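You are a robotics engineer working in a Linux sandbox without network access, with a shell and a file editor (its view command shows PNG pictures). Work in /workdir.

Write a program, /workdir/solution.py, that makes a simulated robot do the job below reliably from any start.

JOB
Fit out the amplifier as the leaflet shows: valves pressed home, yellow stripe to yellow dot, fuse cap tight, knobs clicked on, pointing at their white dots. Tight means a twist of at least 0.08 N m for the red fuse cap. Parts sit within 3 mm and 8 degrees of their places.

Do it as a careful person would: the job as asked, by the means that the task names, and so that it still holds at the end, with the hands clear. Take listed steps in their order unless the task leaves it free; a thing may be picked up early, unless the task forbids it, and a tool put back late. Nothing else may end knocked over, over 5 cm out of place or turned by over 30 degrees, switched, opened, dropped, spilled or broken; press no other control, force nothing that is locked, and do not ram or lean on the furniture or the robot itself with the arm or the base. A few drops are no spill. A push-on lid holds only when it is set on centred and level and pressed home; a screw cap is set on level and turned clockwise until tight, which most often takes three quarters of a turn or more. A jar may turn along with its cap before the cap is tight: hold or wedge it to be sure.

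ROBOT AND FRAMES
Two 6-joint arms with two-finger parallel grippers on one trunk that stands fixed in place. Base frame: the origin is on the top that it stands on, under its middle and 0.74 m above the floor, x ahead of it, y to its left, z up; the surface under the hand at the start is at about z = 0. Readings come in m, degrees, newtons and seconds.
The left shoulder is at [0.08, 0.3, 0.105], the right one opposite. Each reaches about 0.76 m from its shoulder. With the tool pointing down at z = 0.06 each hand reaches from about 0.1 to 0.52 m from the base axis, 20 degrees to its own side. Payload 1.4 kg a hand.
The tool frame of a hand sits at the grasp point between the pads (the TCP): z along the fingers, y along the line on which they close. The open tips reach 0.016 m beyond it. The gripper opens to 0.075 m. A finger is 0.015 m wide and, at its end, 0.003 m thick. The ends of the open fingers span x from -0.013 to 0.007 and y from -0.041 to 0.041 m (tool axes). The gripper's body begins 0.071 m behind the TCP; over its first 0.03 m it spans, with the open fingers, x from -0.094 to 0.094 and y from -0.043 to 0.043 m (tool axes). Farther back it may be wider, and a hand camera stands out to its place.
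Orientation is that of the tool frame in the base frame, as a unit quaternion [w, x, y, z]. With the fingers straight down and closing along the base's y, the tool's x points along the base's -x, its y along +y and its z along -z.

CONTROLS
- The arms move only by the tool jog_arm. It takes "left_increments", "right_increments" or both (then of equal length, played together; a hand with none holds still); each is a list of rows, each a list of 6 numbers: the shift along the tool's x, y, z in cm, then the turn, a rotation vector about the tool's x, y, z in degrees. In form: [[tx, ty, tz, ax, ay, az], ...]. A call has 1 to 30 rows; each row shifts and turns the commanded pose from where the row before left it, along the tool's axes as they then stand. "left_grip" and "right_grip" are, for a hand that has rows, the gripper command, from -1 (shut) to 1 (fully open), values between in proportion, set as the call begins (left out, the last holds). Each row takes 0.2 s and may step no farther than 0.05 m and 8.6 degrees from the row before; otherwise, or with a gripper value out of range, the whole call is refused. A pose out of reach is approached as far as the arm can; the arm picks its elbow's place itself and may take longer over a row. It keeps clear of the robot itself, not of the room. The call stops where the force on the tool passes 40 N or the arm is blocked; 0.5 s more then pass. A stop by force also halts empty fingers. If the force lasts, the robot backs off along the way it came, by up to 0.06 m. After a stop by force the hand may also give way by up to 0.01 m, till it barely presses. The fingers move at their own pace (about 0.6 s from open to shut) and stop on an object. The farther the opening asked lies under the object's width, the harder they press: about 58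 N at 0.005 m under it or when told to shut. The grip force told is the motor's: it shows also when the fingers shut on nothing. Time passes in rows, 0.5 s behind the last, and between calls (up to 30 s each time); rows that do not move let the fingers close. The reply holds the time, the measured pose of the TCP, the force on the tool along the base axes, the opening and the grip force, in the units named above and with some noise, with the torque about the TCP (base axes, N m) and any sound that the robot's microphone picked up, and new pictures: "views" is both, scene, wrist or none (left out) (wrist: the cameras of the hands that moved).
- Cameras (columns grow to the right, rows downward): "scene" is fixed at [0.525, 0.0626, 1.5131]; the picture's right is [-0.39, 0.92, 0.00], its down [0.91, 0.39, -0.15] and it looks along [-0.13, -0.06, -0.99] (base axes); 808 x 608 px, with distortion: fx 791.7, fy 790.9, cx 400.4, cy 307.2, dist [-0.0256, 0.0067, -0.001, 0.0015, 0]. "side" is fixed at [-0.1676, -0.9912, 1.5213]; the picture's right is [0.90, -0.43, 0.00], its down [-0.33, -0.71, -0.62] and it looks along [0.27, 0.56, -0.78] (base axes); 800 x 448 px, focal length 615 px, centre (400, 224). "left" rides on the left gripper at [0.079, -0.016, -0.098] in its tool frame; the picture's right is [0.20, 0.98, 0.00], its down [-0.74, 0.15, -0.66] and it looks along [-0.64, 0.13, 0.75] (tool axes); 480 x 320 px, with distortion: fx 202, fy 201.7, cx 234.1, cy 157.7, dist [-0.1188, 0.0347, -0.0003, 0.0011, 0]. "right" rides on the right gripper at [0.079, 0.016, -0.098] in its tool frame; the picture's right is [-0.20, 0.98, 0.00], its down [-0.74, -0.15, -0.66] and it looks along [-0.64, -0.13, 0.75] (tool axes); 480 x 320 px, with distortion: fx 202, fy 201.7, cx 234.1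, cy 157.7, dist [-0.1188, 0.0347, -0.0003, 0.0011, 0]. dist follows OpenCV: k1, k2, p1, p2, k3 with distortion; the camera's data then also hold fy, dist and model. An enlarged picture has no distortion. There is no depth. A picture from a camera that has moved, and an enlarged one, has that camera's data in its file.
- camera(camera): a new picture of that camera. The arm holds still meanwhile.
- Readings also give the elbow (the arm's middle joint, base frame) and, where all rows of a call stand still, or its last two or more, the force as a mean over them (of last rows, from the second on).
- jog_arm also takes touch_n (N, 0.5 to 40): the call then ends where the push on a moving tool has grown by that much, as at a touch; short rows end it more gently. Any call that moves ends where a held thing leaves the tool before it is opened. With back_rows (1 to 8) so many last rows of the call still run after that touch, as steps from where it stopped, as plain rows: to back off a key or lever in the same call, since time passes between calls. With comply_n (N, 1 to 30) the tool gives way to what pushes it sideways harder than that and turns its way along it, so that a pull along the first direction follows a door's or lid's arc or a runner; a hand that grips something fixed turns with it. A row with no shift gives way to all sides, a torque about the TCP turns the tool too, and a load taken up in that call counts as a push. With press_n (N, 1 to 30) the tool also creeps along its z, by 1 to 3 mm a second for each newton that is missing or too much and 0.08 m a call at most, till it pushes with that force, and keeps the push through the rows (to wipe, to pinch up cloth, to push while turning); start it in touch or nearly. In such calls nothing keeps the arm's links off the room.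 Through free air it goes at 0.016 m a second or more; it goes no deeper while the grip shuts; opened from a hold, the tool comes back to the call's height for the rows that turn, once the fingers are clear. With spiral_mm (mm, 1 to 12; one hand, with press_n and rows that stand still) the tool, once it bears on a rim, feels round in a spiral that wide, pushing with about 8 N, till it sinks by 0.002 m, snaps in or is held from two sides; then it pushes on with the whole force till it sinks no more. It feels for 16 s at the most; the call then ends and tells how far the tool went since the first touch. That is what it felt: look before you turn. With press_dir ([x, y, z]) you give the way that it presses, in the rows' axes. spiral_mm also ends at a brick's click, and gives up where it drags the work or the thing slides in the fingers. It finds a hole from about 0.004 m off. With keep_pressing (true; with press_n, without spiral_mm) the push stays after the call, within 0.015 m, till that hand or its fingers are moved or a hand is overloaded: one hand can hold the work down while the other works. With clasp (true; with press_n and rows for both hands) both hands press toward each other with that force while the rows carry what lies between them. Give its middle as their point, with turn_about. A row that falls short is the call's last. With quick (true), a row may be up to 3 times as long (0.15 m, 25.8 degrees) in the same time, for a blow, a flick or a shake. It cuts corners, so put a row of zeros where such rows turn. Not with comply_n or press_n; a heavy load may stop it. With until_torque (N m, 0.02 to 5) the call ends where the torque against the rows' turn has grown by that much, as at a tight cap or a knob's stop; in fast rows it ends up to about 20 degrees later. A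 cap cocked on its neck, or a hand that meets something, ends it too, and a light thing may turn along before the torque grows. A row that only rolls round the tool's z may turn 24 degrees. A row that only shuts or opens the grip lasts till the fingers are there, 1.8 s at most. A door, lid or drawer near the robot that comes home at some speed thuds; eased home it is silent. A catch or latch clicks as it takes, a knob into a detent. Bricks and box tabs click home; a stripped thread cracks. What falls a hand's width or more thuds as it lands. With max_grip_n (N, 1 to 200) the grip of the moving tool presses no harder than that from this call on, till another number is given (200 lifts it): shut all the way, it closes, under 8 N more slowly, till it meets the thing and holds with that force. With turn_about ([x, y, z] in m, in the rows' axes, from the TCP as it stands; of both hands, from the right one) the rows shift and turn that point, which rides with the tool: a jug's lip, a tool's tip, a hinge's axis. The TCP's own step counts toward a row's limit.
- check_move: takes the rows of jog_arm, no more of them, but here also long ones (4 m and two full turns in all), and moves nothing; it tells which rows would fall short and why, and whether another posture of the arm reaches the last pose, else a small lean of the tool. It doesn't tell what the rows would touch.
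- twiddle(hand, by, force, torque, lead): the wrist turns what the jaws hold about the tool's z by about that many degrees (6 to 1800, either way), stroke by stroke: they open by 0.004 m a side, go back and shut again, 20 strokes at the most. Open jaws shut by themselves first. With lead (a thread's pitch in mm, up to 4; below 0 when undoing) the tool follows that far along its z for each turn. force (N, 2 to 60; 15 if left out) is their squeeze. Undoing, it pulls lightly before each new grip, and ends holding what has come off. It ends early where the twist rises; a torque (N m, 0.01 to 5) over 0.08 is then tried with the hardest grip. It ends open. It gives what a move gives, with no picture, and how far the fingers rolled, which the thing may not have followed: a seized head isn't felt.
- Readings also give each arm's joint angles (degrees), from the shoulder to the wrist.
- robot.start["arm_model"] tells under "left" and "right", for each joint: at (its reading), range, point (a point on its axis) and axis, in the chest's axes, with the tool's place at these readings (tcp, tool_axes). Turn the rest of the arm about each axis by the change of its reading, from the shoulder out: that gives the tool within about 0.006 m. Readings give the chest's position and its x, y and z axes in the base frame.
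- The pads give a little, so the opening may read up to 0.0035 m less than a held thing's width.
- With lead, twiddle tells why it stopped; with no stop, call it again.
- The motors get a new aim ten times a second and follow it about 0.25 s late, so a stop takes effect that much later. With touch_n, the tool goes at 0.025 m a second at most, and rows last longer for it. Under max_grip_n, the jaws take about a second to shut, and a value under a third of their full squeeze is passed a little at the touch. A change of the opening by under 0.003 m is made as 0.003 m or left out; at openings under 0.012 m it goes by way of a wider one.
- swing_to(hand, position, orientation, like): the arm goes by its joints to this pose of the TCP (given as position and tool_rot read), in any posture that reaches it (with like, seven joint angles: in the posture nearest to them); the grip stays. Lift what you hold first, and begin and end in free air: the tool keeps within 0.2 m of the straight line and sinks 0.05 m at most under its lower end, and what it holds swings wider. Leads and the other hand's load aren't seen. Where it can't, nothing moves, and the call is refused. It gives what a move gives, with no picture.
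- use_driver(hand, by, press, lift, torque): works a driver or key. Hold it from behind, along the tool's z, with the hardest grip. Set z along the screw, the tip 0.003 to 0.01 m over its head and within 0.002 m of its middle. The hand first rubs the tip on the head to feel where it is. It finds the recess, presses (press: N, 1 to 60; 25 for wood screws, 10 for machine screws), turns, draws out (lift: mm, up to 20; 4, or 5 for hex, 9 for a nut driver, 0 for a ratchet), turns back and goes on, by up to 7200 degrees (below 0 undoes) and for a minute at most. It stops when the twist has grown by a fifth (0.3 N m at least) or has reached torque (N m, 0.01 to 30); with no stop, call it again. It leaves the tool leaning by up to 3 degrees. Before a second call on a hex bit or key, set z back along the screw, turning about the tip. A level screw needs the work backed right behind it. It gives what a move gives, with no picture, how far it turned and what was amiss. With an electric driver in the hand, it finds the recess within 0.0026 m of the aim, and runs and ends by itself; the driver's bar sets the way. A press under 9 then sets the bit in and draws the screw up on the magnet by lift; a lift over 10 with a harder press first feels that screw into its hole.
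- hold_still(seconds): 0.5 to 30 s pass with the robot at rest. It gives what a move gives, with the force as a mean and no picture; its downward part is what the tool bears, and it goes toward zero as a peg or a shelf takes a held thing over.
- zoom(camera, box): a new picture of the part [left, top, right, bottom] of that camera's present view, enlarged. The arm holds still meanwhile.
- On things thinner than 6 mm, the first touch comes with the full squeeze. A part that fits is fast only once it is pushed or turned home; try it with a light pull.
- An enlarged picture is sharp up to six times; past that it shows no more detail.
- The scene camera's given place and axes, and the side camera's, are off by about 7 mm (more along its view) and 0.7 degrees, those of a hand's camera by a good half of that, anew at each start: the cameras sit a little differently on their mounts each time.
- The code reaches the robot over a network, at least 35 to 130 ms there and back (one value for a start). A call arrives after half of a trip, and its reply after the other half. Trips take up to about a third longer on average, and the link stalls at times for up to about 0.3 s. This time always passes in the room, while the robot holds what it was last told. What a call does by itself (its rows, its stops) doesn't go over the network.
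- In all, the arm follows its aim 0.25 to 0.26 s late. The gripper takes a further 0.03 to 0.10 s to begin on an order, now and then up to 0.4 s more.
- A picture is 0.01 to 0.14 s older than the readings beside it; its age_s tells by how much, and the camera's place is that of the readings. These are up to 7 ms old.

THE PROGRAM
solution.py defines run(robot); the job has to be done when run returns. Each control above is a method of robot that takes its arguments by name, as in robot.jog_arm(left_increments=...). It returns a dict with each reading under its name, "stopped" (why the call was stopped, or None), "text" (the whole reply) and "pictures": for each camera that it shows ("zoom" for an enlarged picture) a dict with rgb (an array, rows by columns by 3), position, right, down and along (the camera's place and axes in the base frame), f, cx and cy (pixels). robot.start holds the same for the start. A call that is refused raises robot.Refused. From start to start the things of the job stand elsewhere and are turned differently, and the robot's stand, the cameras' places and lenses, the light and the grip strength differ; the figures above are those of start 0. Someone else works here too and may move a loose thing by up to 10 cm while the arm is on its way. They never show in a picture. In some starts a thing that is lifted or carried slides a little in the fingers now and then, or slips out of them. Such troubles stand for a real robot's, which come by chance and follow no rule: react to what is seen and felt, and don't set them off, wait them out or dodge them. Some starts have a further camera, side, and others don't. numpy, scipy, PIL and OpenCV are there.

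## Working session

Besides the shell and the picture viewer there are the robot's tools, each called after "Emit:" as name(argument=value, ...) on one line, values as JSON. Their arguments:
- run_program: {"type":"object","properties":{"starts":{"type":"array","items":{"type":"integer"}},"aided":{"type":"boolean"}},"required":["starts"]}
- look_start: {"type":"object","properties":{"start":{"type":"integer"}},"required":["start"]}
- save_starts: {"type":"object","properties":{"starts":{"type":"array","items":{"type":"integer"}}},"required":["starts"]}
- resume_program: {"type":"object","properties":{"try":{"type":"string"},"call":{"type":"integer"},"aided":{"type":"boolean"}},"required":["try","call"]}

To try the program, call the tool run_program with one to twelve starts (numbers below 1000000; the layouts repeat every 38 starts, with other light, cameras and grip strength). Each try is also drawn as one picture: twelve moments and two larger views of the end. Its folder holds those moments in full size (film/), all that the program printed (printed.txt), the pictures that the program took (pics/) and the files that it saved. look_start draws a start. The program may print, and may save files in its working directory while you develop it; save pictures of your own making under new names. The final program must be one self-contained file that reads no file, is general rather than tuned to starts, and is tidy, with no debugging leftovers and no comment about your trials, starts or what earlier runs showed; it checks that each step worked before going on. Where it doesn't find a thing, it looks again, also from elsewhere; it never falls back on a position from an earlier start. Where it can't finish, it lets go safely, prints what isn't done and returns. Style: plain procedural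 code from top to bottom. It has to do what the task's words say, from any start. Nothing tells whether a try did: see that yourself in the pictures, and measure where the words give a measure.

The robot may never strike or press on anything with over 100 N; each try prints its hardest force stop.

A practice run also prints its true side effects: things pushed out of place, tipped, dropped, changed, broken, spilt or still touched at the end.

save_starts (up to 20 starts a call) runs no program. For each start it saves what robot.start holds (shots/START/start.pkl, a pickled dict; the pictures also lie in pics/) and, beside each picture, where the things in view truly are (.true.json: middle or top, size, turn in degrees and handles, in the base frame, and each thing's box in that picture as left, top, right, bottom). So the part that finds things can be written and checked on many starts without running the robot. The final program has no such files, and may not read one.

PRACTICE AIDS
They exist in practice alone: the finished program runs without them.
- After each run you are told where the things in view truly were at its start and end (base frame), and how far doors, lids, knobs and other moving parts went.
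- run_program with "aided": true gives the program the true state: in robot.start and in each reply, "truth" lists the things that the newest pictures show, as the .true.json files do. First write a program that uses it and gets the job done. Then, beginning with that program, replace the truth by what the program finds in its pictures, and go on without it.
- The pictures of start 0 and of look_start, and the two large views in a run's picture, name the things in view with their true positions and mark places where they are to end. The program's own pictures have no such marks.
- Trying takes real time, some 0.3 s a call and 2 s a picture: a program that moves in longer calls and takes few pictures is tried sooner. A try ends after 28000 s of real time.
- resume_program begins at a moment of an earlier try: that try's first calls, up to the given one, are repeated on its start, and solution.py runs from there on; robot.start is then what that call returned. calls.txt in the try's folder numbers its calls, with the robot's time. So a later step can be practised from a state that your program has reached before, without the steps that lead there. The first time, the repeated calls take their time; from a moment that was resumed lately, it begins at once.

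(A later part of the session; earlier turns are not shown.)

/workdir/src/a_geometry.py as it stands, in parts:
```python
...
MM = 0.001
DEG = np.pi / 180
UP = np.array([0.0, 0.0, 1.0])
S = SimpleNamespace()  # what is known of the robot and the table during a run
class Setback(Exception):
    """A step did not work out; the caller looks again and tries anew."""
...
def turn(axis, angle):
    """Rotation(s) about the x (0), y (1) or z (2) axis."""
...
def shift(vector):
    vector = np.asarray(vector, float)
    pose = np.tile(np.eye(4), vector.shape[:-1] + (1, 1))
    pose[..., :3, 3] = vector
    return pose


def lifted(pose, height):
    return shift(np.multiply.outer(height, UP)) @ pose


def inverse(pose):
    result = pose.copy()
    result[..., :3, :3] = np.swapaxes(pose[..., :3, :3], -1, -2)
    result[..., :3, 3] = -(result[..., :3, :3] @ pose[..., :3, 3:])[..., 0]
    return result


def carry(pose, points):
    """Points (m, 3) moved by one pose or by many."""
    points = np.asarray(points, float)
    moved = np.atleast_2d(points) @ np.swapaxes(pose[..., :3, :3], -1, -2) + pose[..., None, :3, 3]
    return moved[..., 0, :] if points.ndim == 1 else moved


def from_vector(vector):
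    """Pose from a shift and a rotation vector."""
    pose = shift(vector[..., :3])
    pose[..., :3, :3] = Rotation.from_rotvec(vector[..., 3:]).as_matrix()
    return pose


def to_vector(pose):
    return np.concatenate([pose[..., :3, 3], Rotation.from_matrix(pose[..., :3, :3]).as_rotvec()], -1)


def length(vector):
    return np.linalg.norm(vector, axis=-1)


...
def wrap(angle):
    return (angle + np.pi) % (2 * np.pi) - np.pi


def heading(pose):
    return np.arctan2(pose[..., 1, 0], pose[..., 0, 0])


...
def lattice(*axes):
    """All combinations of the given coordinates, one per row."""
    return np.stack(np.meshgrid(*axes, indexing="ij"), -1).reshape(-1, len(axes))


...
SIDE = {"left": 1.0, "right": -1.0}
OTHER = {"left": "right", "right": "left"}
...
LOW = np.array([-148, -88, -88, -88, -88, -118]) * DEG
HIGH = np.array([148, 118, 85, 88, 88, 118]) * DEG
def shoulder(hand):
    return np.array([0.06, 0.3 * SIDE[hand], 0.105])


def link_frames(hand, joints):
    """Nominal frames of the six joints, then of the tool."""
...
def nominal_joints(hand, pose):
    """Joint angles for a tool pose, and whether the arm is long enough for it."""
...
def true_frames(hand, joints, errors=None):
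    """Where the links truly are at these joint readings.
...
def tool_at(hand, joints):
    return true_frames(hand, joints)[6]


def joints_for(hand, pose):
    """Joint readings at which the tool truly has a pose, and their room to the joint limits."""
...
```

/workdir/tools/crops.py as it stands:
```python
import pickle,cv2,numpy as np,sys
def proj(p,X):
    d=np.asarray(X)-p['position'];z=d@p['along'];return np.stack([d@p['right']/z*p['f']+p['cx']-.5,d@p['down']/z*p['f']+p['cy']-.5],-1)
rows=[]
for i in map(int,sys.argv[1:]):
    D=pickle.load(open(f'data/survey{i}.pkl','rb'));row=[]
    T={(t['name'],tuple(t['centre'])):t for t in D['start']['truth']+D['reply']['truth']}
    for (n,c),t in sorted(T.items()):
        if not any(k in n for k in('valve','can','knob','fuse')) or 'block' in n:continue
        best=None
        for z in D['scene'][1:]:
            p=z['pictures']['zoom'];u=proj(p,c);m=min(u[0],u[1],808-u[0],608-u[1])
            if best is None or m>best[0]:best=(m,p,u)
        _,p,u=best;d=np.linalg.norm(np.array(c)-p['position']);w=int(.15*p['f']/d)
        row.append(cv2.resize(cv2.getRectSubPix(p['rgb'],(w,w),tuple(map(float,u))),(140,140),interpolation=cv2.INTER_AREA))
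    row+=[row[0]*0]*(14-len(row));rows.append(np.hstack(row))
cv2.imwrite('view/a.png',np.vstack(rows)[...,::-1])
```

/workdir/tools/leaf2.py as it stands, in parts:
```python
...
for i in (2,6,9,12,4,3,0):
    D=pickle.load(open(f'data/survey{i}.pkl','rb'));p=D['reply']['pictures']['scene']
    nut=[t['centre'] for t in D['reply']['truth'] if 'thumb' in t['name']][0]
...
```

View /workdir/view/a.png

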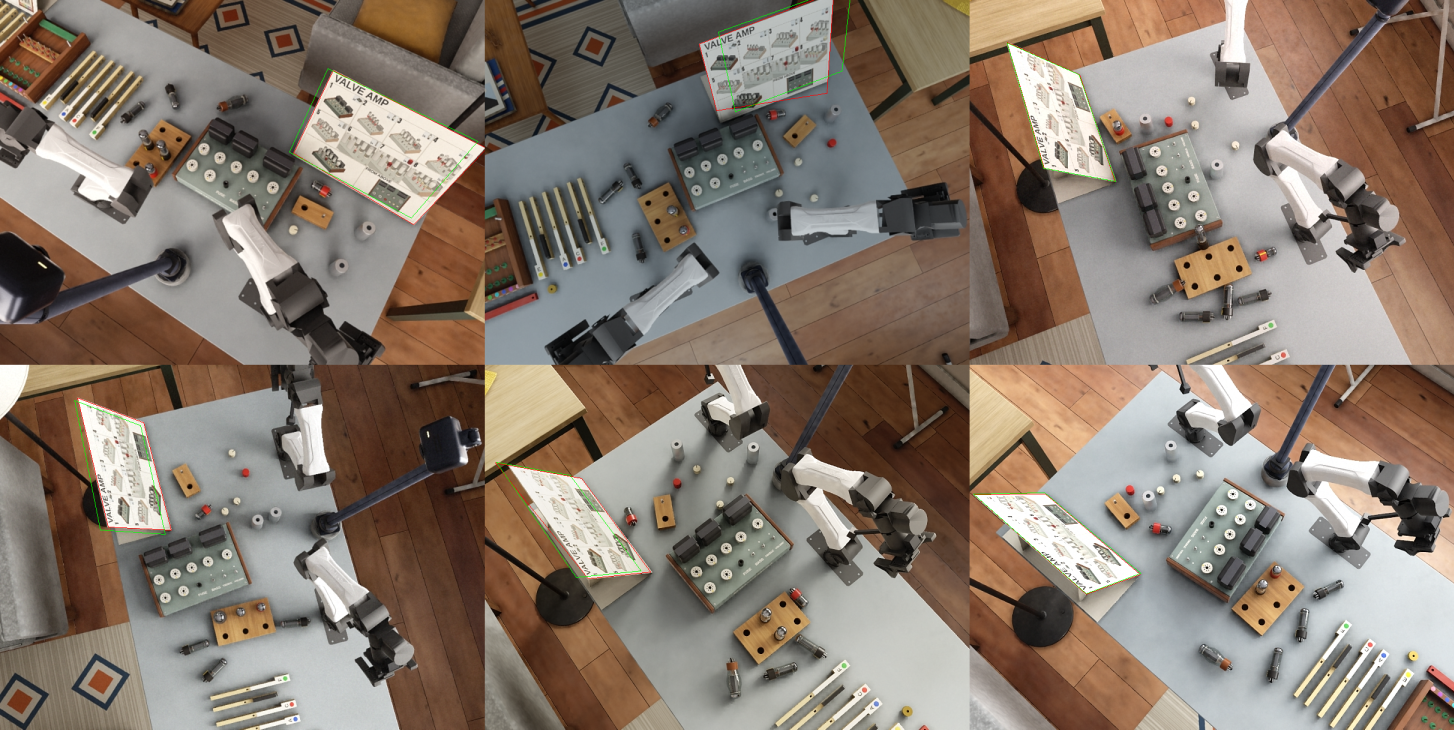

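```bash
cd /workdir
cat > src/b_world.py <<'EOF'


# ---------------------------------------------------------------- shapes

# The chassis frame has x along the long side and y toward the transformers.
PLATE, SOCKET_TOP, HOLDER_TOP, SHAFT_TOP = 40 * MM, 54 * MM, 66 * MM, 60 * MM
SOCKETS = np.array([[x, y, SOCKET_TOP / MM] for x, y in
                    ((-124, 6), (-66, 6), (-8, 6), (50, 6), (118, 6), (-124, -58), (-60, -58))]) * MM
HOLDER = np.array([-4 * MM, -58 * MM, HOLDER_TOP])
SHAFTS = np.array([[x, -58, SHAFT_TOP / MM] for x in (44, 85, 126)]) * MM
YELLOW_DOTS = SOCKETS - [0, 13.5 * MM, 0]
WHITE_DOTS = np.array([[x, -39 * MM, PLATE] for x in SHAFTS[:, 0]])
BLOCK_TOP = 18 * MM


def box(x, y, z, rounding=0.0):
    """A solid from its spans in mm; `rounding` rounds its upright edges."""
    spans = np.array([x, y, z]) * MM
    return spans.mean(1), (spans[:, 1] - spans[:, 0]) / 2, rounding * MM


def rod(radius, bottom, top, x=0.0, y=0.0):
    return box((x - radius, x + radius), (y - radius, y + radius), (bottom, top), radius)


SOLIDS = {
    "tall": [rod(16, 0, 22), rod(14.5, 22, 91), rod(10, -13, 0)],
    "short": [rod(16, 0, 22), rod(14, 22, 58), rod(10, -13, 0)],
    "fat": [rod(16, 0, 102), rod(19.5, 32, 80), rod(22, 44, 70), rod(10, -13, 0)],
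    "can": [rod(19, 0, 79)],
    "fuse": [rod(3, 0, 32)],
    "cap": [rod(12.5, 0, 26)],
    "knob": [rod(12, 0, 18)],
    "large block": [box((-60, 60), (-100, 100), (0, 18))],
    "small block": [box((-56, 56), (-28, 28), (0, 18))],
    "chassis": ([box((-164, 164), (-112, 112), (0, PLATE / MM + 2)), rod(8, 0, HOLDER_TOP / MM, *HOLDER[:2] / MM)]
                + [box(x, (50, 105), (0, 104), 5) for x in ((-144, -72), (-56, 16), (54, 143))]
                + [rod(17, 0, z, x, y) for x, y, z in SOCKETS / MM]
                + [rod(3, 0, z, x, y) for x, y, z in SHAFTS / MM]),
    "leaflet": [box((-220, 220), (-10, 305), (-120, 8))],
    "mast": [rod(60, 0, 80), rod(45, 0, 900)],
    "pedestal": [rod(38, -105, 35), box((-40, 40), (-100, 100), (-105, -97))],
    "upper arm": [box((-32, 32), (-42, 42), (-32, 300), 15)],
    "forearm": [box((-35, 280), (-38, 38), (-30, 95), 10)],
    "hand": [box((-95, 100), (-60, 60), (-200, 20), 30)],
}


def thing(kind, pose, **more):
    return SimpleNamespace(kind=kind, pose=pose, **more)


def solid_distance(kind, points):
    """Signed distance of points, given in a thing's own frame, from that thing."""
    nearest = np.inf
    for centre, half, rounding in SOLIDS[kind]:
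        x, y, z = (np.abs(points[..., k] - centre[k]) - half[k] for k in range(3))
        x, y = x + rounding, y + rounding
        flat = np.hypot(np.maximum(x, 0), np.maximum(y, 0)) + np.minimum(np.maximum(x, y), 0) - rounding
        solid = np.hypot(np.maximum(flat, 0), np.maximum(z, 0)) + np.minimum(np.maximum(flat, z), 0)
        nearest = np.minimum(nearest, solid)
    return nearest


def corners(item):
    return carry(item.pose, np.concatenate([centre + half * lattice((-1, 1), (-1, 1), (-1, 1))
                                            for centre, half, _ in SOLIDS[item.kind]]))


def gap(points, radii, things):
    """Least gap between each set of balls (n, m, 3) and the things or the table, up to 5 cm."""
    flat = points.reshape(-1, 3)
    x, y, z = np.ascontiguousarray(flat.T)
    nearest = z.copy()
    for item in things:
        hull = corners(item)
        low, high = hull.min(0) - 0.05 - radii.max(), hull.max(0) + 0.05 + radii.max()
        near = np.flatnonzero((x > low[0]) & (x < high[0]) & (y > low[1]) & (y < high[1]) & (z < high[2]))
        if len(near):
            found = solid_distance(item.kind, carry(inverse(item.pose), flat[near]))
            nearest[near] = np.minimum(nearest[near], found)
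    return np.minimum((nearest.reshape(points.shape[:-1]) - radii).min(-1), 0.05)


def finger_back(z):
    """The x of a finger's slanting edge at this z, both in mm in the tool frame."""
    return np.interp(z, (-52, -36, -10, 16), (-93, -55, -30, -6))


def finger_balls(opening):
    """Rows of x, y, z and radius that outline the fingers in the tool frame."""
    rows = []
    for z in (16.5, 11, 5, -2, -10, -18, -26, -35, -44, -53):
        radius = np.interp(z, (-43, -25, -10, 16), (10, 6, 3, 1.5))
        front, back = 6.5 - radius, finger_back(z) + radius
        for x in np.linspace(front, back, int((front - back) / (4 + 1.2 * radius)) + 2):
            rows += [(x, side * (opening / MM / 2 + radius), z, radius) for side in (-1, 1)]
    return np.array(rows) * MM


def body_balls(hand):
    """Balls that outline the rest of the gripper and its camera."""
    rows = [(x, y, -72, 14) for x in (-82, -57, -32, -6) for y in (-32, -11, 11, 32)]
    rows += [(-44, 0, z, 32) for z in (-105, -135, -165)] + [(-80, 0, -96, 18)]
    rows += [(x, -SIDE[hand] * x / 5, -117 + x / 10, 8) for x in (0, 15, 30, 45, 60)]
    return np.array(rows + [(87, -18 * SIDE[hand], -108, 21)]) * MM


def part_balls(kind):
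    """Balls that outline a round part in its own frame."""
    rows = []
    for centre, half, radius in SOLIDS[kind]:
        rim = min(radius, 5 * MM)
        for z in np.linspace(rim - half[2], half[2] - rim, int(half[2] / (8 * MM)) + 2) + centre[2]:
            rows += [(*(radius - rim) * np.array([np.cos(a), np.sin(a)]), z, rim) for a in np.arange(8) * np.pi / 4]
    return np.array(rows)


ARM_BALLS = {1: [(0, 0, z, 42) for z in (110, 160, 210, 264)],
             2: [(x, 0, 60, 38) for x in (40, 85, 130, 175, 215, 245)],
             3: [(37, 0, 0, 36), (74, 0, 0, 34), (74, 0, 42, 34)]}


def arm_things(hand):
    frames = true_frames(hand, S.arm[hand].joints)
    return [thing("upper arm", frames[1]), thing("forearm", frames[2]), thing("hand", frames[6])]


def fixed_things():
    """The robot's mast and the pedestals of its arms."""
    pedestals = [shift(shoulder(hand) + S.arm[hand].errors[2, :3]) for hand in SIDE]
    middle = np.mean([S.arm[hand].errors[2, :3] for hand in SIDE], 0)
    return [thing("mast", shift(middle))] + [thing("pedestal", pose) for pose in pedestals]


def clearance(hand, joints, balls, things):
    """Least gap to the things and to the arm itself at each row of joint readings.

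    `balls` is what rides on the tool besides the gripper's body: fingers and load.
    """
    frames = true_frames(hand, joints)
    balls = np.vstack([balls, body_balls(hand)])
    at_tool = carry(frames[6], balls[:, :3])
    links = [np.array(ARM_BALLS[k]) * MM for k in ARM_BALLS]
    points = np.concatenate([at_tool] + [carry(frames[k], link[:, :3]) for k, link in zip(ARM_BALLS, links)], -2)
    room = gap(points, np.concatenate([balls[:, 3]] + [link[:, 3] for link in links]), things + fixed_things())
    for kind, frame in (("upper arm", frames[1]), ("forearm", frames[2])):
        own = solid_distance(kind, carry(inverse(frame) @ frames[6], balls[:, :3])) - balls[:, 3]
        room = np.minimum(room, own.min(-1))
    return room
EOF
cat > src/c_motion.py <<'EOF'


# ---------------------------------------------------------------- moving

def read_pose(reply, hand):
    pose = shift(reply[hand + "_position"])
    pose[:3, :3] = Rotation.from_quat(reply[hand + "_tool_rot"], scalar_first=True).as_matrix()
    return pose


def take_in(reply):
    for hand, arm in S.arm.items():
        arm.joints = nominal_joints(hand, read_pose(reply, hand))[0]
        arm.opening = reply[hand + "_grip_width"]
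    S.reply = reply


def tool(hand):
    return tool_at(hand, S.arm[hand].joints)


def subdivided(start, end, step):
    """Joint rows from just after `start` to `end`, none farther apart than `step`."""
    return np.linspace(start, end, int(np.abs(end - start).max() / step) + 2)[1:]


def row_poses(hand, start, end, pace):
    """Nominal tool poses, one per row, along a straight line in joint space."""
    poses = link_frames(hand, np.vstack([start, subdivided(start, end, 0.25 * DEG)]))[6]
    steps = to_vector(inverse(poses[:-1]) @ poses[1:])
    effort = np.maximum(length(steps[:, :3]) / 0.04, length(steps[:, 3:]) / (7.5 * DEG))
    effort = np.r_[0, np.cumsum(np.maximum(effort, np.abs(end - start).max() / len(steps) / (9 * DEG)))] / pace
    shares = np.interp(np.linspace(0, effort[-1], int(effort[-1]) + 2)[1:], effort, np.linspace(0, 1, len(effort)))
    return list(link_frames(hand, start + shares[:, None] * (end - start))[6])


def send(hand, aims, pace=1.0, **options):
    """Lead the commanded joints through these aims; a repeated aim makes a pause."""
    arm = S.arm[hand]
    poses = [link_frames(hand, arm.aim)[6]]
    for start, end in zip([arm.aim] + list(aims), aims):
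        poses += row_poses(hand, start, end, pace)
    poses = np.array(poses)
    rows = (to_vector(inverse(poses[:-1]) @ poses[1:]) * np.repeat([100, 1 / DEG], 3)).tolist()
    arm.aim = np.array(aims[-1])
    for first in range(0, len(rows), 30):
        take_in(S.robot.jog_arm(**{hand + "_increments": rows[first:first + 30]}, **options))
        if S.reply["stopped"]:
            reason = S.reply["stopped"]
            ease(hand)
            raise Setback(f"the {hand} arm stopped: {reason}")


def ease(hand):
    """Command the pose that the arm has got to, so that it presses no more."""
    S.arm[hand].aim = S.arm[hand].joints
    take_in(S.robot.swing_to(hand=hand, position=S.reply[hand + "_position"],
                             orientation=S.reply[hand + "_tool_rot"]))


def set_jaws(hand, opening, force=200):
    arm = S.arm[hand]
    arm.asked = opening
    send(hand, [arm.aim], **{hand + "_grip": float(np.clip(opening / 0.0375 - 1, -1, 1))}, max_grip_n=force)


def load_balls(hand):
    """Balls for the fingers as they stand and for what they hold."""
    arm = S.arm[hand]
    balls = finger_balls(max(arm.opening, arm.asked))
    if arm.held:
        load = part_balls(arm.held.kind)
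        balls = np.vstack([balls, np.c_[carry(arm.hold, load[:, :3]), load[:, 3]]])
    return balls


def obstacles(hand, *spared):
    spared = spared + tuple(arm.held for arm in S.arm.values())
    return [item for item in S.things if not any(item is other for other in spared)] + arm_things(OTHER[hand])


def plan_path(hand, start, end, margin):
    """Joint waypoints that keep a margin to everything, by growing trees from both ends."""
    balls, things = load_balls(hand), obstacles(hand)
    ends = np.array([start, end])
    at_ends = clearance(hand, ends, balls, things) - 2 * MM
    weights = np.array([1.0, 1.0, 0.8, 0.5, 0.4, 0.3])

    def free_part(a, b):
        rows = subdivided(a * weights, b * weights, 1.2 * DEG) / weights
        from_ends = length((rows[:, None] - ends) * weights)
        needed = np.minimum(margin, (at_ends + 0.05 * from_ends).min(1))
        blocked = np.flatnonzero(clearance(hand, rows, balls, things) < needed)
        return rows[:max(blocked[0] - 1, 0)] if len(blocked) else rows, not len(blocked)

    def grow(tree, target):
        parent = length((np.array([node for node, _ in tree]) - target) * weights).argmin()
        rows, reached = free_part(tree[parent][0], target)
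        if len(rows):
            tree.append((rows[-1], parent))
        return len(rows) > 0, reached

    def branch(tree):
        nodes, index = [], len(tree) - 1
        while index is not None:
            node, index = tree[index]
            nodes.append(node)
        return nodes

    if free_part(start, end)[1]:
        return [end]
    trees = [(start, None)], [(end, None)]
    for attempt in range(1500):
        one, other = trees[attempt % 2], trees[1 - attempt % 2]
        spread = min(8 + attempt / 2, 60) * DEG
        target = one[0][0] + S.random.uniform(0, 0.6) * (other[0][0] - one[0][0]) + S.random.normal(0, spread, 6)
        target = np.clip(target, LOW + 4 * DEG, HIGH - 4 * DEG)
        target[2] = max(target[2], -60 * DEG)
        if grow(one, target)[0] and grow(other, one[-1][0])[1]:
            break
    else:
        raise Setback(f"no free path for the {hand} arm")
    path = branch(trees[0])[::-1] + branch(trees[1])[1:]
    for _ in range(30):
        i, j = np.sort(S.random.uniform(0, len(path) - 1, 2))
        a, b = (path[int(k)] + k % 1 * (path[int(k) + 1] - path[int(k)]) for k in (i, j))
        if int(i) < int(j) and free_part(a, b)[1]:
            path = path[:int(i) + 1] + [a, b] + path[int(j) + 1:]
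    kept = [0]
    while kept[-1] < len(path) - 1:
        kept.append(next(k for k in range(len(path) - 1, kept[-1], -1)
                         if k == kept[-1] + 1 or free_part(path[kept[-1]], path[k])[1]))
    return [path[k] for k in kept[1:]]


def travel(hand, joints, margin=0.025):
    """Go to these joint readings round whatever is in the way."""
    path = plan_path(hand, S.arm[hand].aim, joints, margin)
    send(hand, np.repeat(path, 2, axis=0))
EOF
```

```text
(no output)
```

```bash
cd /workdir && cat > src/d_cameras.py <<'EOF'


# ---------------------------------------------------------------- cameras

def stated_pose(picture):
    axes = np.stack([picture["right"], picture["down"], picture["along"]], 1)
    pose = shift(picture["position"])
    pose[:3, :3] = Rotation.from_matrix(axes).as_matrix()
    return pose


def hand_camera(hand, joints, errors=None):
    errors = S.arm[hand].errors if errors is None else errors
    return true_frames(hand, joints, errors)[6] @ S.arm[hand].mount @ from_vector(errors[3])


def camera_pose(camera):
    return S.scene_pose if camera == "scene" else hand_camera(camera, S.arm[camera].joints)


def raw_pixels(camera, pose, points):
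    """Where points fall in a camera's plain, distorted picture."""
    lens = S.robot.start["pictures"][camera]
    local = carry(inverse(pose), points)
    flat = local[..., :2] / np.maximum(local[..., 2:], 1e-3)
    square = np.minimum((flat ** 2).sum(-1, keepdims=True), 3.0)
    k1, k2 = lens.get("dist", (0, 0))[:2]
    return flat * (1 + k1 * square + k2 * square ** 2) * lens["f"] + [lens["cx"], lens["cy"]]


def picture_size(camera):
    return np.array(S.robot.start["pictures"][camera]["rgb"].shape[1::-1])


def in_frame(camera, pose, points, border=10):
    pixels = raw_pixels(camera, pose, points)
    return ((pixels > border) & (pixels < picture_size(camera) - border)).all(-1)


def look(camera, points=None):
    """An undistorted picture that is enlarged to just show these points."""
    size = picture_size(camera)
    middle, half = size / 2, size / 2
    if points is not None:
        pixels = np.clip(raw_pixels(camera, camera_pose(camera), points), 0, size)
        half = half * np.clip(((np.ptp(pixels, axis=0) + 6) / size).max(), 1 / 6, 1)
        middle = np.clip((pixels.min(0) + pixels.max(0)) / 2, half, size - half)
    picture = S.robot.zoom(camera=camera, box=[int(round(v)) for v in np.r_[middle - half, middle + half]])
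    return as_view(camera, picture["pictures"]["zoom"])


def as_view(camera, picture):
    view = SimpleNamespace(camera=camera, rgb=picture["rgb"].astype(np.float32), f=picture["f"],
                           centre=np.array([picture["cx"], picture["cy"]]) - 0.5, pose=S.scene_pose)
    if camera != "scene":
        view.joints = nominal_joints(camera, stated_pose(picture) @ inverse(S.arm[camera].mount))[0]
        view.pose = hand_camera(camera, view.joints)
    return view


def project(view, points, pose=None):
    local = carry(inverse(view.pose if pose is None else pose), points)
    return local[..., :2] / np.maximum(local[..., 2:], 1e-3) * view.f + view.centre


def sample(view, points, image=None):
    """The picture's values at world points (..., 3); NaN outside the picture."""
    image = view.rgb if image is None else image
    pixels = np.clip(project(view, points.reshape(-1, 3)), -9, 9999).astype(np.float32)
    padded = np.resize(pixels, (len(pixels) // 1000 + 1, 1000, 2))
    values = cv2.remap(image, padded, None, cv2.INTER_LINEAR, borderValue=(np.nan,) * 3)
    return values.reshape((-1,) + image.shape[2:])[:len(pixels)].reshape(points.shape[:-1] + image.shape[2:])


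def plane_points(pose, half, step):
    """A grid on the x-y plane of a pose; the first index runs along x."""
    xs, ys = (np.arange(-round(h / step), round(h / step) + 1) * step for h in np.broadcast_to(half, 2))
    return carry(pose, lattice(xs, ys, [0.0])).reshape(len(xs), len(ys), 3)


def ring_mean(image, inner, outer):
    """Mean of an image over a ring (radii in cells) round each cell, leaving out NaN."""
    radius = np.hypot(*np.mgrid[-int(outer):int(outer) + 1, -int(outer):int(outer) + 1])
    ring = ((radius >= inner) & (radius <= outer)).astype(np.float32)
    known = cv2.filter2D(np.isfinite(image).astype(np.float32), -1, ring)
    return np.where(known > 0.5 * ring.sum(), cv2.filter2D(np.nan_to_num(image), -1, ring) / (known + 1e-6), np.nan)


def peak(image):
    """Place (to a fraction of a cell) and value of an image's maximum; no value on its border."""
    i, j = np.unravel_index(image.argmax(), image.shape)
    if not (0 < i < image.shape[0] - 1 and 0 < j < image.shape[1] - 1):
        return np.array([i, j]), -np.inf
    lines = image[i - 1:i + 2, j], image[i, j - 1:j + 2]
    return np.array([i, j]) + [(a - c) / min(2 * (a - 2 * b + c), -1e-9) for a, b, c in lines], image[i, j]


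# ---------------------------------------------------------------- the chassis as a measuring standard

def socket_pattern(view, guess, reach, turns, scales=(1.0,)):
    """Search round a guessed chassis pose for the seven white sockets.

    Returns the best chassis pose and, for each socket that shows, its number and pixel.
    """
    step, span = 2 * MM, 80
    points = plane_points(lifted(guess, SOCKET_TOP), reach + span * step, step)
    white = np.log(sample(view, points, view.rgb.min(2)) + 10)
    rim = ring_mean(white, 5.5, 7)
    response = np.nan_to_num(np.minimum(rim - ring_mean(white, 10, 12), 3 * (rim - ring_mean(white, 0, 5))))
    response = np.clip(response, 0, 0.5)
    wide, size = ndimage.gaussian_filter(response, 1), len(response) - 2 * span
    best = (-1.0,)
    for angle, scale in lattice(turns, scales):
        cells = np.rint(carry(turn(2, angle), SOCKETS)[:, :2] * scale / step).astype(int) + span
        total = sum(wide[i:i + size, j:j + size] for i, j in cells)
        if total.max() > best[0]:
            best = total.max(), angle, cells, np.array(np.unravel_index(total.argmax(), total.shape))
    _, angle, cells, corner = best
    found = []
    for number, (i, j) in enumerate(cells + corner):
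        place, value = peak(wide[i - 4:i + 5, j - 4:j + 5])
        if value > 0.1:
            found.append((number, project(view, points[int(i - 3.5 + place[0]), int(j - 3.5 + place[1])])))
    return guess @ shift(np.r_[(corner - size // 2) * step, 0]) @ turn(2, angle), found


MARKS = np.vstack([SOCKETS, YELLOW_DOTS, WHITE_DOTS])


def measure_marks(view, chassis, reach):
    """Number and pixel of each ring of pin holes and each dot that shows near its place."""
    step = MM / 4
    flat = plane_points(np.eye(4), 12 * MM, step)
    holes = carry(turn(2, (22.5 + 45 * np.arange(8)) * DEG), np.array([8.7 * MM, 0, 0]))
    ring = cv2.GaussianBlur(np.float32(length(flat[:, :, None] - holes).min(2) > 1.3 * MM), (0, 0), 1.5)
    band = np.float32(np.abs(length(flat) - 9 * MM) < 2.4 * MM)
    dot = cv2.GaussianBlur(np.float32(length(flat) < 2 * MM), (0, 0), 1.5)[35:-35, 35:-35]
    grey, yellow = view.rgb.mean(2), view.rgb @ np.float32([1, 1, -2])
    found = []
    for number, mark in enumerate(MARKS):
        template, image, mask, needed = ((ring, grey, band, 0.6) if number < 7 else
                                         (dot, yellow if number < 14 else grey, None, 0.8))
        patch = sample(view, plane_points(chassis @ shift(mark), len(template) // 2 * step + reach, step), image)
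        if np.isfinite(patch).all() and np.ptp(patch) > 30:
            match = cv2.matchTemplate(patch, template, cv2.TM_CCOEFF_NORMED, mask=mask)
            place, value = peak(np.nan_to_num(match, posinf=0, neginf=0))
            if value > needed:
                found.append((number, project(view, carry(chassis, mark + np.r_[place - len(match) // 2, 0] * step))))
    return found


def resect(view, chassis, found, doubt):
    """The camera pose from which the marks fall on their pixels, its covariance, and the marks that agree."""
    marks, pixels = carry(chassis, MARKS[[number for number, _ in found]]), np.array([pixel for _, pixel in found])
    noise = 0.15 + 0.06 * MM * view.f / length(marks - view.pose[:3, 3]).mean()

    def misfit(change):
        return np.r_[(project(view, marks, view.pose @ from_vector(change)) - pixels).ravel() / noise,
                     change / np.repeat(doubt, 3)]

    fit = least_squares(misfit, np.zeros(6), loss="soft_l1", x_scale=0.01)
    agreeing = (length(fit.fun[:-6].reshape(-1, 2)) < 4).sum()
    return view.pose @ from_vector(fit.x), np.linalg.inv(fit.jac.T @ fit.jac), agreeing


def locate_camera(view, chassis, doubt):
    """Pose of a view as the chassis tells it, with its covariance; None if too little shows."""
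    _, found = socket_pattern(view, chassis, 0.07, np.arange(-8, 9) * DEG, (0.9, 0.95, 1.0, 1.05, 1.1))
    trial = SimpleNamespace(**vars(view))
    for reach in (4 * MM, 2.5 * MM, 1.5 * MM, None):
        if len(found) < 4:
            return None
        trial.pose, covariance, agreeing = resect(view, chassis, found, doubt)
        found = measure_marks(trial, chassis, reach) if reach else found
    return (trial.pose, covariance) if agreeing >= 10 else None


def chassis_from(view, guess, reach):
    """The level chassis pose that a view shows, taking the view's own pose as right."""
    chassis, _ = socket_pattern(view, guess, reach, np.arange(0, 360, 2) * DEG)
    for _ in range(2):
        located = locate_camera(view, chassis, (0.01, 0.7 * DEG))
        if located is None:
            return None
        seen = view.pose @ inverse(located[0]) @ chassis
        ray = seen[:3, 3] - view.pose[:3, 3]
        chassis = shift(seen[:3, 3] - ray * seen[2, 3] / ray[2]) @ turn(2, heading(seen))
    return chassis


def find_leaflet(view):
    """Pose of the leaflet's sloping face: the whitest patch of its size."""
    white = cv2.GaussianBlur(np.log(view.rgb.min(2) + 10), (0, 0), 1.5)
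    edge = np.linspace(-1, 1, 15)
    rim = np.vstack([lattice(edge, (-1, 1), [0]), lattice((-1, 1), edge, [0])])
    inside, outside = (rim * [0.21 + d, 0.1485 + d, 0] + [0, 0.1485, 0] for d in (-0.008, 0.012))
    x, y, angle = lattice(np.arange(0.4, 0.8, 0.008), np.arange(-0.6, 0.4, 0.008), np.arange(-8, 9, 4) * DEG).T
    poses = shift(np.c_[x, y, 0 * x]) @ turn(2, angle - np.pi / 2) @ turn(0, 60 * DEG)
    inner, outer = (sample(view, carry(poses, points), white) for points in (inside, outside))
    bright = inner > np.percentile(white, 80)
    return poses[np.nan_to_num(np.clip(inner - outer, -0.2, 0.2) * bright).sum(1).argmax()]


# ---------------------------------------------------------------- calibration

USUAL_ERRORS = np.array([np.zeros(6), np.array([0, 0.04, 0.07, 0.25, 0.8, 0.5]) * DEG, np.zeros(6), np.zeros(6)])
ERROR_SPREAD = np.array([np.full(6, 3 * DEG), np.array([0.01, 0.04, 0.05, 0.2, 0.5, 0.5]) * DEG,
                         np.repeat([0.02, 1 * DEG], 3), np.repeat([0.005, 0.4 * DEG], 3)])


def fit_arm(hand):
    """Fit the arm's errors to all camera poses located so far; returns each pose's misfit."""
    arm = S.arm[hand]
    joints, seen, covariance = (np.array(column) for column in zip(*arm.sightings))
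    play = np.diag(np.repeat([0.4 * MM, 0.08 * DEG], 3) ** 2)
    weight = np.linalg.inv(np.linalg.cholesky(covariance + play))

    def misfit(scaled):
        errors = USUAL_ERRORS + scaled.reshape(4, 6) * ERROR_SPREAD
        return np.r_[(weight @ to_vector(inverse(seen) @ hand_camera(hand, joints, errors))[..., None]).ravel(), scaled]

    fit = least_squares(misfit, ((arm.errors - USUAL_ERRORS) / ERROR_SPREAD).ravel(), loss="soft_l1", f_scale=2.0)
    arm.errors = USUAL_ERRORS + fit.x.reshape(4, 6) * ERROR_SPREAD
    return length(fit.fun[:-24].reshape(-1, 6))


def viewpoints(hand, target, distances, steepest=0.0, flattest=45 * DEG, count=6000):
    """Random joint readings at which the hand's camera has a point well ahead of the fingers."""
    slant, azimuth, roll, distance, ahead = S.random.uniform(
        (steepest, -np.pi, -np.pi, distances[0], 8 * DEG), (flattest, np.pi, np.pi, distances[1], 22 * DEG), (count, 5)).T
    cameras = (shift(target) @ turn(2, azimuth) @ turn(1, np.pi - slant) @ turn(2, roll)
               @ shift(np.multiply.outer(-distance, UP)) @ turn(0, -ahead))
    joints, room = joints_for(hand, cameras @ inverse(S.arm[hand].mount))
    return joints[(room > 6 * DEG) & (np.abs(joints[:, 4]) < 70 * DEG)]


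def calibrate(hand):
    """Look at the chassis from many postures and fit the arm's errors."""
    arm = S.arm[hand]
    set_jaws(hand, 0.0, 5)
    marks = carry(S.chassis.pose, MARKS)
    choices = viewpoints(hand, marks.mean(0), (0.2, 0.33))
    cameras = hand_camera(hand, choices)
    free = clearance(hand, choices, load_balls(hand), obstacles(hand)) > 0.045
    choices = choices[free & in_frame(hand, cameras, marks, 20).all(1) & (tool_at(hand, choices)[:, 2, 3] > 0.16)]
    weights = np.array([2, 2, 2, 1, 1, 0.7])
    chosen = [choices[hand_camera(hand, choices)[:, 2, 3].argmax()]]
    while len(chosen) < S.views:
        chosen.append(choices[length((choices[:, None] - chosen) * weights).min(1).argmax()])
    joints = chosen.pop(0)
    while True:
        travel(hand, joints, 0.04)
        settled = len(arm.sightings) > 2
        view = look(hand, marks + (0.025 if settled else 0.06) * lattice((-1, 1), (-1, 1), [0])[:, None].reshape(-1, 1, 3).repeat(1, 1)[:, 0][np.arange(17) % 4])
        located = locate_camera(view, S.chassis.pose, (0.03, 5 * DEG))
        if located:
            arm.sightings.append((view.joints, *located))
            misfits = fit_arm(hand)
        if not chosen:
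            break
        joints = chosen.pop(length(np.array(chosen) - joints).argmin())
    return misfits
EOF
python3 - <<'EOF'
import re
s=open('/workdir/src/d_cameras.py').read()
a=s.index("        view = look(hand, marks + (0.025");b=s.index("\n",a)
s=s[:a]+"        view = look(hand, around(marks, 0.015 if settled else 0.05))"+s[b:]
s=s.replace('''def look(camera, points=None):''','''def around(points, border):
    """Points that enclose the given ones with a border."""
    return (np.atleast_2d(points)[:, None] + border * np.vstack([np.eye(3), -np.eye(3)])).reshape(-1, 3)


def look(camera, points=None):''')
open('/workdir/src/d_cameras.py','w').write(s)
EOF
cat > src/y_setup.py <<'EOF'


# ---------------------------------------------------------------- the job

def set_up(robot):
    S.robot, S.things, S.random = robot, [], np.random.default_rng(0)
    S.scene_pose = stated_pose(robot.start["pictures"]["scene"])
    S.arm = {hand: SimpleNamespace(errors=USUAL_ERRORS.copy(), sightings=[], held=None, asked=0.075,
                                   mount=inverse(read_pose(robot.start, hand))
                                   @ stated_pose(robot.start["pictures"][hand])) for hand in SIDE}
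    take_in(robot.start)
    for arm in S.arm.values():
        arm.aim = arm.joints


def parked(hand, swing=100):
    return np.array([swing * SIDE[hand], -15, 10, 75, 0, 0]) * DEG


def rise(hand):
    """Lift the hand from among the parts at the start and swing it out of the way."""
    aim = S.arm[hand].aim
    pose, swing = link_frames(hand, aim)[6], turn(2, aim[0])
    aims = []
    for share in np.linspace(0.2, 1, 5):
        raised = swing @ turn(1, -35 * DEG * share) @ inverse(swing) @ pose
        raised[:3, 3] = pose[:3, 3] + 0.13 * share * UP
        aims.append(nominal_joints(hand, raised)[0])
    send(hand, aims + [np.r_[aim[0], parked(hand)[1:]], parked(hand), parked(hand)])
EOF
cat > tools/lib.py <<'EOF'
# offline access to the program's modules
import glob,pickle,sys,os,time
for f in sorted(glob.glob('/workdir/src/[a-y]_*.py')): exec(compile(open(f).read(),f,'exec'))
np.set_printoptions(precision=2,suppress=True,linewidth=170)
def fake(start): set_up(SimpleNamespace(start=start))
EOF
cat > tools/t_chassis.py <<'EOF'
exec(open('/workdir/tools/lib.py').read())
for i in range(13):
    D=pickle.load(open(f'data/survey{i}.pkl','rb'));fake(D['start']);t0=time.time()
    T=[t for t in D['start']['truth'] if 'chassis' in t['name']][0]
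    v=as_view('scene',D['scene'][0]['pictures']['zoom'])
    c,f=socket_pattern(v,shift([.4,0,0]),.4,np.arange(0,360,2)*DEG);t1=time.time()
    L=find_leaflet(v);t2=time.time()
    z=[as_view('scene',r['pictures']['zoom']) for r in D['scene'][1:]]
    w=min(z,key=lambda w:length(project(w,c[:3,3])-[404,304]));c2=chassis_from(w,c,.03)
    print(i,len(f),(c[:2,3]-T['centre'][:2])*1000,round(wrap(heading(c)-T['yaw']*DEG)/DEG,1),None if c2 is None else ((c2[:2,3]-T['centre'][:2])*1000,round(wrap(heading(c2)-T['yaw']*DEG)/DEG,1)),L[:2,3],round(heading(L)/DEG),'%.1f %.1f %.1f'%(t1-t0,t2-t1,time.time()-t2))
for h in SIDE: print(tool_at(h,parked(h))[:3,3])
EOF
python3 tools/t_chassis.py
```

```text
0 7 [8. 5.] 0.0 (array([8.19, 5.81]), np.float64(0.1)) [ 0.55 -0.26] -90 0.1 0.3 0.4
1 7 [15.  9.] 0.0 (array([18.18,  8.13]), np.float64(-0.5)) [ 0.47 -0.06] -86 0.1 0.2 0.4
2 7 [ 5. -2.] 0.0 (array([ 6.43, -1.75]), np.float64(-0.2)) [ 0.5  -0.33] -94 0.1 0.2 0.4
3 7 [ 8. -1.] 0.0 (array([ 9.5 , -0.04]), np.float64(0.1)) [ 0.55 -0.32] -90 0.1 0.3 0.4
4 7 [-19.  19.] -0.0 (array([-20.11,  19.24]), np.float64(-0.4)) [ 0.53 -0.2 ] -90 0.1 0.2 0.4
5 7 [ 9. -4.] 0.0 (array([ 9.86, -5.29]), np.float64(0.3)) [ 0.54 -0.18] -90 0.1 0.2 0.4
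6 7 [3. 2.] 0.0 (array([3.93, 1.77]), np.float64(0.4)) [ 0.54 -0.3 ] -90 0.1 0.2 0.4
7 7 [13.  5.] 0.0 (array([13.8 ,  4.19]), np.float64(0.1)) [ 0.53 -0.46] -90 0.1 0.2 0.4
8 7 [7. 4.] 0.0 (array([7.81, 4.25]), np.float64(-0.1)) [ 0.54 -0.35] -90 0.1 0.2 0.4
9 7 [ 4. -4.] -1.0 (array([ 4.07, -3.62]), np.float64(-0.3)) [ 0.55 -0.27] -90 0.1 0.2 0.4
10 7 [-1.  6.] 1.0 (array([0.84, 7.13]), np.float64(0.7)) [ 0.55 -0.22] -90 0.1 0.2 0.4
11 7 [ 0. -1.] -1.0 (array([-0.23, -0.59]), np.float64(-0.5)) [ 0.53 -0.28] -90 0.1 0.2 0.4
12 7 [-4. -5.] -1.0 (array([-2.51, -7.41]), np.float64(-0.4)) [ 0.53 -0.33] -90 0.1 0.2 0.4
[0.02 0.53 0.2 ]
[ 0.02 -0.53  0.2 ]
```

```bash
cd /workdir && mkdir -p dev && sed -i 's/S.robot.start\["pictures"\]\[camera\]/S.lens[camera]/' src/d_cameras.py && sed -i 's/    S.scene_pose = stated_pose(robot.start\["pictures"\]\["scene"\])/    S.lens = robot.start["pictures"]\n    S.scene_pose = stated_pose(S.lens["scene"])/' src/y_setup.py && cat > dev/harness.py <<'EOF'


# ======== development harness (not in the final program)
import pickle, time, traceback
np.set_printoptions(precision=2, suppress=True, linewidth=170)
LOG = open('log.txt', 'w')
def log(*a):
    print('[%d]' % getattr(S, 'calls', 0), *a, file=LOG, flush=True)
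class Counted:
    def __init__(self, robot):
        self.robot, self.start, self.Refused = robot, robot.start, robot.Refused
    def __getattr__(self, name):
        def call(**k):
            S.calls += 1
            r = getattr(self.robot, name)(**k)
            if 'truth' in r and r['truth']: S.truth = r['truth']
            return r
        return call
def checkpoint(name):
    pickle.dump({k: v for k, v in vars(S).items() if k != 'robot'}, open(f'ck_{name}.pkl', 'wb'))
    log('checkpoint', name, 't', S.reply['t'])
def restore(robot, path):
    vars(S).update(pickle.load(open('/workdir/' + path, 'rb')))
    S.robot = Counted(robot)
def truth_of(name):
    return [t for t in S.truth if name in t['name']]
def keep(name, o):
    pickle.dump(o, open(name + '.pkl', 'wb'))
def slim(v):
    w = SimpleNamespace(**vars(v)); w.rgb = v.rgb.astype(np.uint8); return w
EOF
cat > tools/build.sh <<'EOF'
#!/bin/sh
# build.sh [dev script]: concatenate the modules (plus harness and a dev main) into solution.py
cd /workdir
cat src/[a-y]_*.py > solution.py
[ -n "$1" ] && cat dev/harness.py dev/$1.py >> solution.py
python3 -m py_compile solution.py && wc -l solution.py
EOF
chmod +x tools/build.sh; mv src/kin0.py old/
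cat > dev/cal.py <<'EOF'
def run(robot):
    S.calls=0;set_up(Counted(robot));S.truth=robot.start['truth'];S.views=26
    T=truth_of('chassis')[0]
    for h in SIDE: rise(h)
    v=look('scene')
    S.chassis=thing('chassis',shift([*T['centre'][:2],0])@turn(2,T['yaw']*DEG))
    S.things=[S.chassis,thing('leaflet',find_leaflet(v))]
    S.scene_pose=locate_camera(look('scene',corners(S.chassis)),S.chassis.pose,(.01,.7*DEG))[0]
    log('scene',to_vector(inverse(v.pose)@S.scene_pose)*np.repeat([1000,1/DEG],3))
    for h in SIDE:
        t=time.process_time();m=calibrate(h);log(h,len(m),m.round(1),time.process_time()-t);log(S.arm[h].errors*np.array([[1/DEG]*6,[1/DEG]*6,np.repeat([1000,1/DEG],3),np.repeat([1000,1/DEG],3)]))
        travel(h,parked(h))
    checkpoint('cal')
EOF
tools/build.sh cal
```

```text
825 solution.py
```

Emit:
run_program(starts=[0,3], aided=true)

```text
start 0: the program crashed; ended at 17 s after 5 calls; force stops 0; side effects: none; picture: runs/011_start0/film.png
truly, at the start (base frame, m): amplifier chassis middle [0.406, 0.035, 0.052], turned -90.0 degrees; screening can middle [0.338, -0.37, 0.04], turned -59.0 degrees; screening can middle [0.409, -0.247, 0.04], turned -169.0 degrees; cartridge fuse middle [0.335, -0.277, 0.02], turned -96.0 degrees; tall valve middle [0.28, 0.439, 0.015], turned -173.0 degrees; tall valve middle [0.36, 0.269, 0.057], turned -90.0 degrees; tall valve middle [0.513, 0.287, 0.015], turned -21.0 degrees; tall valve middle [0.449, 0.411, 0.015], turned -91.0 degrees; fat valve middle [0.612, 0.208, 0.023], turned 152.0 degrees; short valve middle [0.165, 0.198, 0.016], turned -12.0 degrees; short valve middle [0.341, -0.217, 0.041], turned -96.0 degrees; red fuse cap middle [0.238, -0.312, 0.013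], turned -86.0 degrees; cream knob middle [0.251, -0.034, 0.009], turned -177.0 degrees; cream knob middle [0.206, -0.143, 0.009], turned -41.0 degrees; cream knob middle [0.202, -0.194, 0.009], turned 161.0 degrees; large valve block middle [0.36, 0.302, 0.009], turned -90.0 degrees
truly, at the end (base frame, m): amplifier chassis middle [0.406, 0.035, 0.052], turned -90.0 degrees; screening can middle [0.338, -0.37, 0.04], turned -59.0 degrees; screening can middle [0.409, -0.247, 0.04], turned -169.0 degrees; tall valve middle [0.28, 0.439, 0.015], turned -173.0 degrees; tall valve middle [0.36, 0.269, 0.057], turned -90.0 degrees; tall valve middle [0.513, 0.287, 0.015], turned -21.0 degrees; tall valve middle [0.449, 0.411, 0.015], turned -91.0 degrees; fat valve middle [0.612, 0.208, 0.023], turned 152.0 degrees; short valve middle [0.165, 0.198, 0.016], turned -12.0 degrees; short valve middle [0.341, -0.217, 0.041], turned -96.0 degrees; red fuse cap middle [0.238, -0.312, 0.013], turned -86.0 degrees; cream knob middle [0.251, -0.034, 0.009], turned -177.0 degrees; cream knob middle [0.206, -0.143, 0.009], turned -41.0 degrees; cream knob middle [0.202, -0.194, 0.009], turned 161.0 degrees; brass thumb nut middle [0.212, 0.72, 0.008], turned -90.0 degrees; white f key middle [0.39, 0.516, 0.011], turned -90.0 degrees
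Traceback (most recent call last):
  File "solution.py", line 823, in run
    t=time.process_time();m=calibrate(h);log(h,len(m),m.round(1),time.process_time()-t);log(S.arm[h].errors*np.array([[1/DEG]*6,[1/DEG]*6,np.repeat([1000,1/DEG],3),np.repeat([1000,1/DEG],3)]))
                            ~~~~~~~~~^^^
  File "solution.py", line 737, in calibrate
    chosen = [choices[hand_camera(hand, choices)[:, 2, 3].argmax()]]
                      ~~~~~~~~~~~~~~~~~~~~~~~~~~~~~~~~~~~~~~~~~~^^
ValueError: attempt to get argmax of an empty sequence

start 3: the program crashed; ended at 16 s after 5 calls; force stops 0; side effects: none; picture: runs/011_start3/film.png
truly, at the start (base frame, m): amplifier chassis middle [0.29, 0.023, 0.052], turned 6.0 degrees; screening can middle [0.351, -0.24, 0.04], turned -87.0 degrees; screening can middle [0.175, -0.302, 0.04], turned 28.0 degrees; cartridge fuse middle [0.421, -0.327, 0.02], turned -99.0 degrees; tall valve middle [0.212, 0.362, 0.015], turned -125.0 degrees; tall valve middle [0.347, 0.204, 0.057], turned -92.0 degrees; tall valve middle [0.349, 0.367, 0.015], turned -73.0 degrees; tall valve middle [0.493, 0.374, 0.015], turned -76.0 degrees; fat valve middle [0.588, 0.23, 0.023], turned -3.0 degrees; short valve middle [0.278, 0.207, 0.041], turned -92.0 degrees; short valve middle [0.393, -0.159, 0.016], turned -180.0 degrees; red fuse cap middle [0.357, -0.323, 0.013], turned -102.0 degrees; cream knob middle [0.294, -0.247, 0.009], turned -74.0 degrees; cream knob middle [0.168, -0.187, 0.009], turned 169.0 degrees; cream knob middle [0.229, -0.236, 0.009], turned -81.0 degrees; small valve block middle [0.426, -0.295, 0.009], turned -99.0 degrees
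truly, at the end (base frame, m): amplifier chassis middle [0.29, 0.023, 0.052], turned 6.0 degrees; screening can middle [0.351, -0.24, 0.04], turned -87.0 degrees; screening can middle [0.175, -0.302, 0.04], turned 28.0 degrees; cartridge fuse middle [0.421, -0.327, 0.02], turned -99.0 degrees; tall valve middle [0.212, 0.362, 0.015], turned -125.0 degrees; tall valve middle [0.347, 0.204, 0.057], turned -92.0 degrees; tall valve middle [0.349, 0.367, 0.015], turned -73.0 degrees; tall valve middle [0.493, 0.374, 0.015], turned -76.0 degrees; fat valve middle [0.588, 0.23, 0.023], turned -3.0 degrees; short valve middle [0.278, 0.207, 0.041], turned -92.0 degrees; short valve middle [0.393, -0.159, 0.016], turned -180.0 degrees; red fuse cap middle [0.357, -0.323, 0.013], turned -102.0 degrees; cream knob middle [0.294, -0.247, 0.009], turned -74.0 degrees; cream knob middle [0.168, -0.187, 0.009], turned 169.0 degrees; cream knob middle [0.229, -0.236, 0.009], turned -81.0 degrees; brass thumb nut middle [0.212, 0.67, 0.008], turned -90.0 degrees
Traceback (most recent call last):
  File "solution.py", line 823, in run
    t=time.process_time();m=calibrate(h);log(h,len(m),m.round(1),time.process_time()-t);log(S.arm[h].errors*np.array([[1/DEG]*6,[1/DEG]*6,np.repeat([1000,1/DEG],3),np.repeat([1000,1/DEG],3)]))
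                            ~~~~~~~~~^^^
  File "solution.py", line 737, in calibrate
    chosen = [choices[hand_camera(hand, choices)[:, 2, 3].argmax()]]
                      ~~~~~~~~~~~~~~~~~~~~~~~~~~~~~~~~~~~~~~~~~~^^
ValueError: attempt to get argmax of an empty sequence
```

```bash
cd /workdir && cat > /tmp/t.py <<'EOF'
exec(open('/workdir/tools/lib.py').read())
D=pickle.load(open(f'data/survey0.pkl','rb'));fake(D['start'])
S.chassis=thing('chassis',shift([.406,.035,0])@turn(2,-90*DEG));S.things=[S.chassis]
for h in SIDE:S.arm[h].joints=parked(h)
hand='left';marks=carry(S.chassis.pose,MARKS)
c=viewpoints(hand,marks.mean(0),(.2,.33));print(len(c))
cam=hand_camera(hand,c);print(in_frame(hand,cam,marks,20).all(1).mean(),(tool_at(hand,c)[:,2,3]>.16).mean())
t=time.time();g=clearance(hand,c,load_balls(hand),obstacles(hand));print(time.time()-t,np.percentile(g,[0,25,50,75,100])*1000,len(load_balls(hand)))
print(c.min(0)/DEG,c.max(0)/DEG)
EOF
python3 /tmp/t.py
```

```text
654
0.4036697247706422 0.5321100917431193
0.03483939170837402 [-49.4  -47.57 -37.72 -24.27   7.69] 96
[ -89.73  -33.75  -28.11  -15.67  -69.96 -111.97] [ 11.64  40.    64.11  81.99  69.17 111.84]
```

```bash
cd /workdir && python3 - <<'EOF'
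s=open('src/b_world.py').read()
s=s.replace('''"forearm": [box((-35, 280), (-38, 38), (-30, 95), 10)],''','''"forearm": [box((-35, 40), (-40, 40), (-35, 90), 10), box((0, 215), (-34, 34), (25, 92), 10)],''')
s=s.replace('''        room = np.minimum(room, own.min(-1))''','''        room = np.where(own.min(-1) < 8 * MM, -0.01, room)''')
s=s.replace('''"hand": [box((-95, 100), (-60, 60), (-200, 20), 30)],''','''"hand": [box((-105, 100), (-65, 65), (-280, 20), 30)],''')
open('src/b_world.py','w').write(s)
EOF
python3 /tmp/t.py; tools/build.sh cal
```

```text
654
0.4036697247706422 0.5321100917431193
0.03977823257446289 [-14.37  28.76  30.21  32.24  33.  ] 96
[ -89.73  -33.75  -28.11  -15.67  -69.96 -111.97] [ 11.64  40.    64.11  81.99  69.17 111.84]
825 solution.py
```

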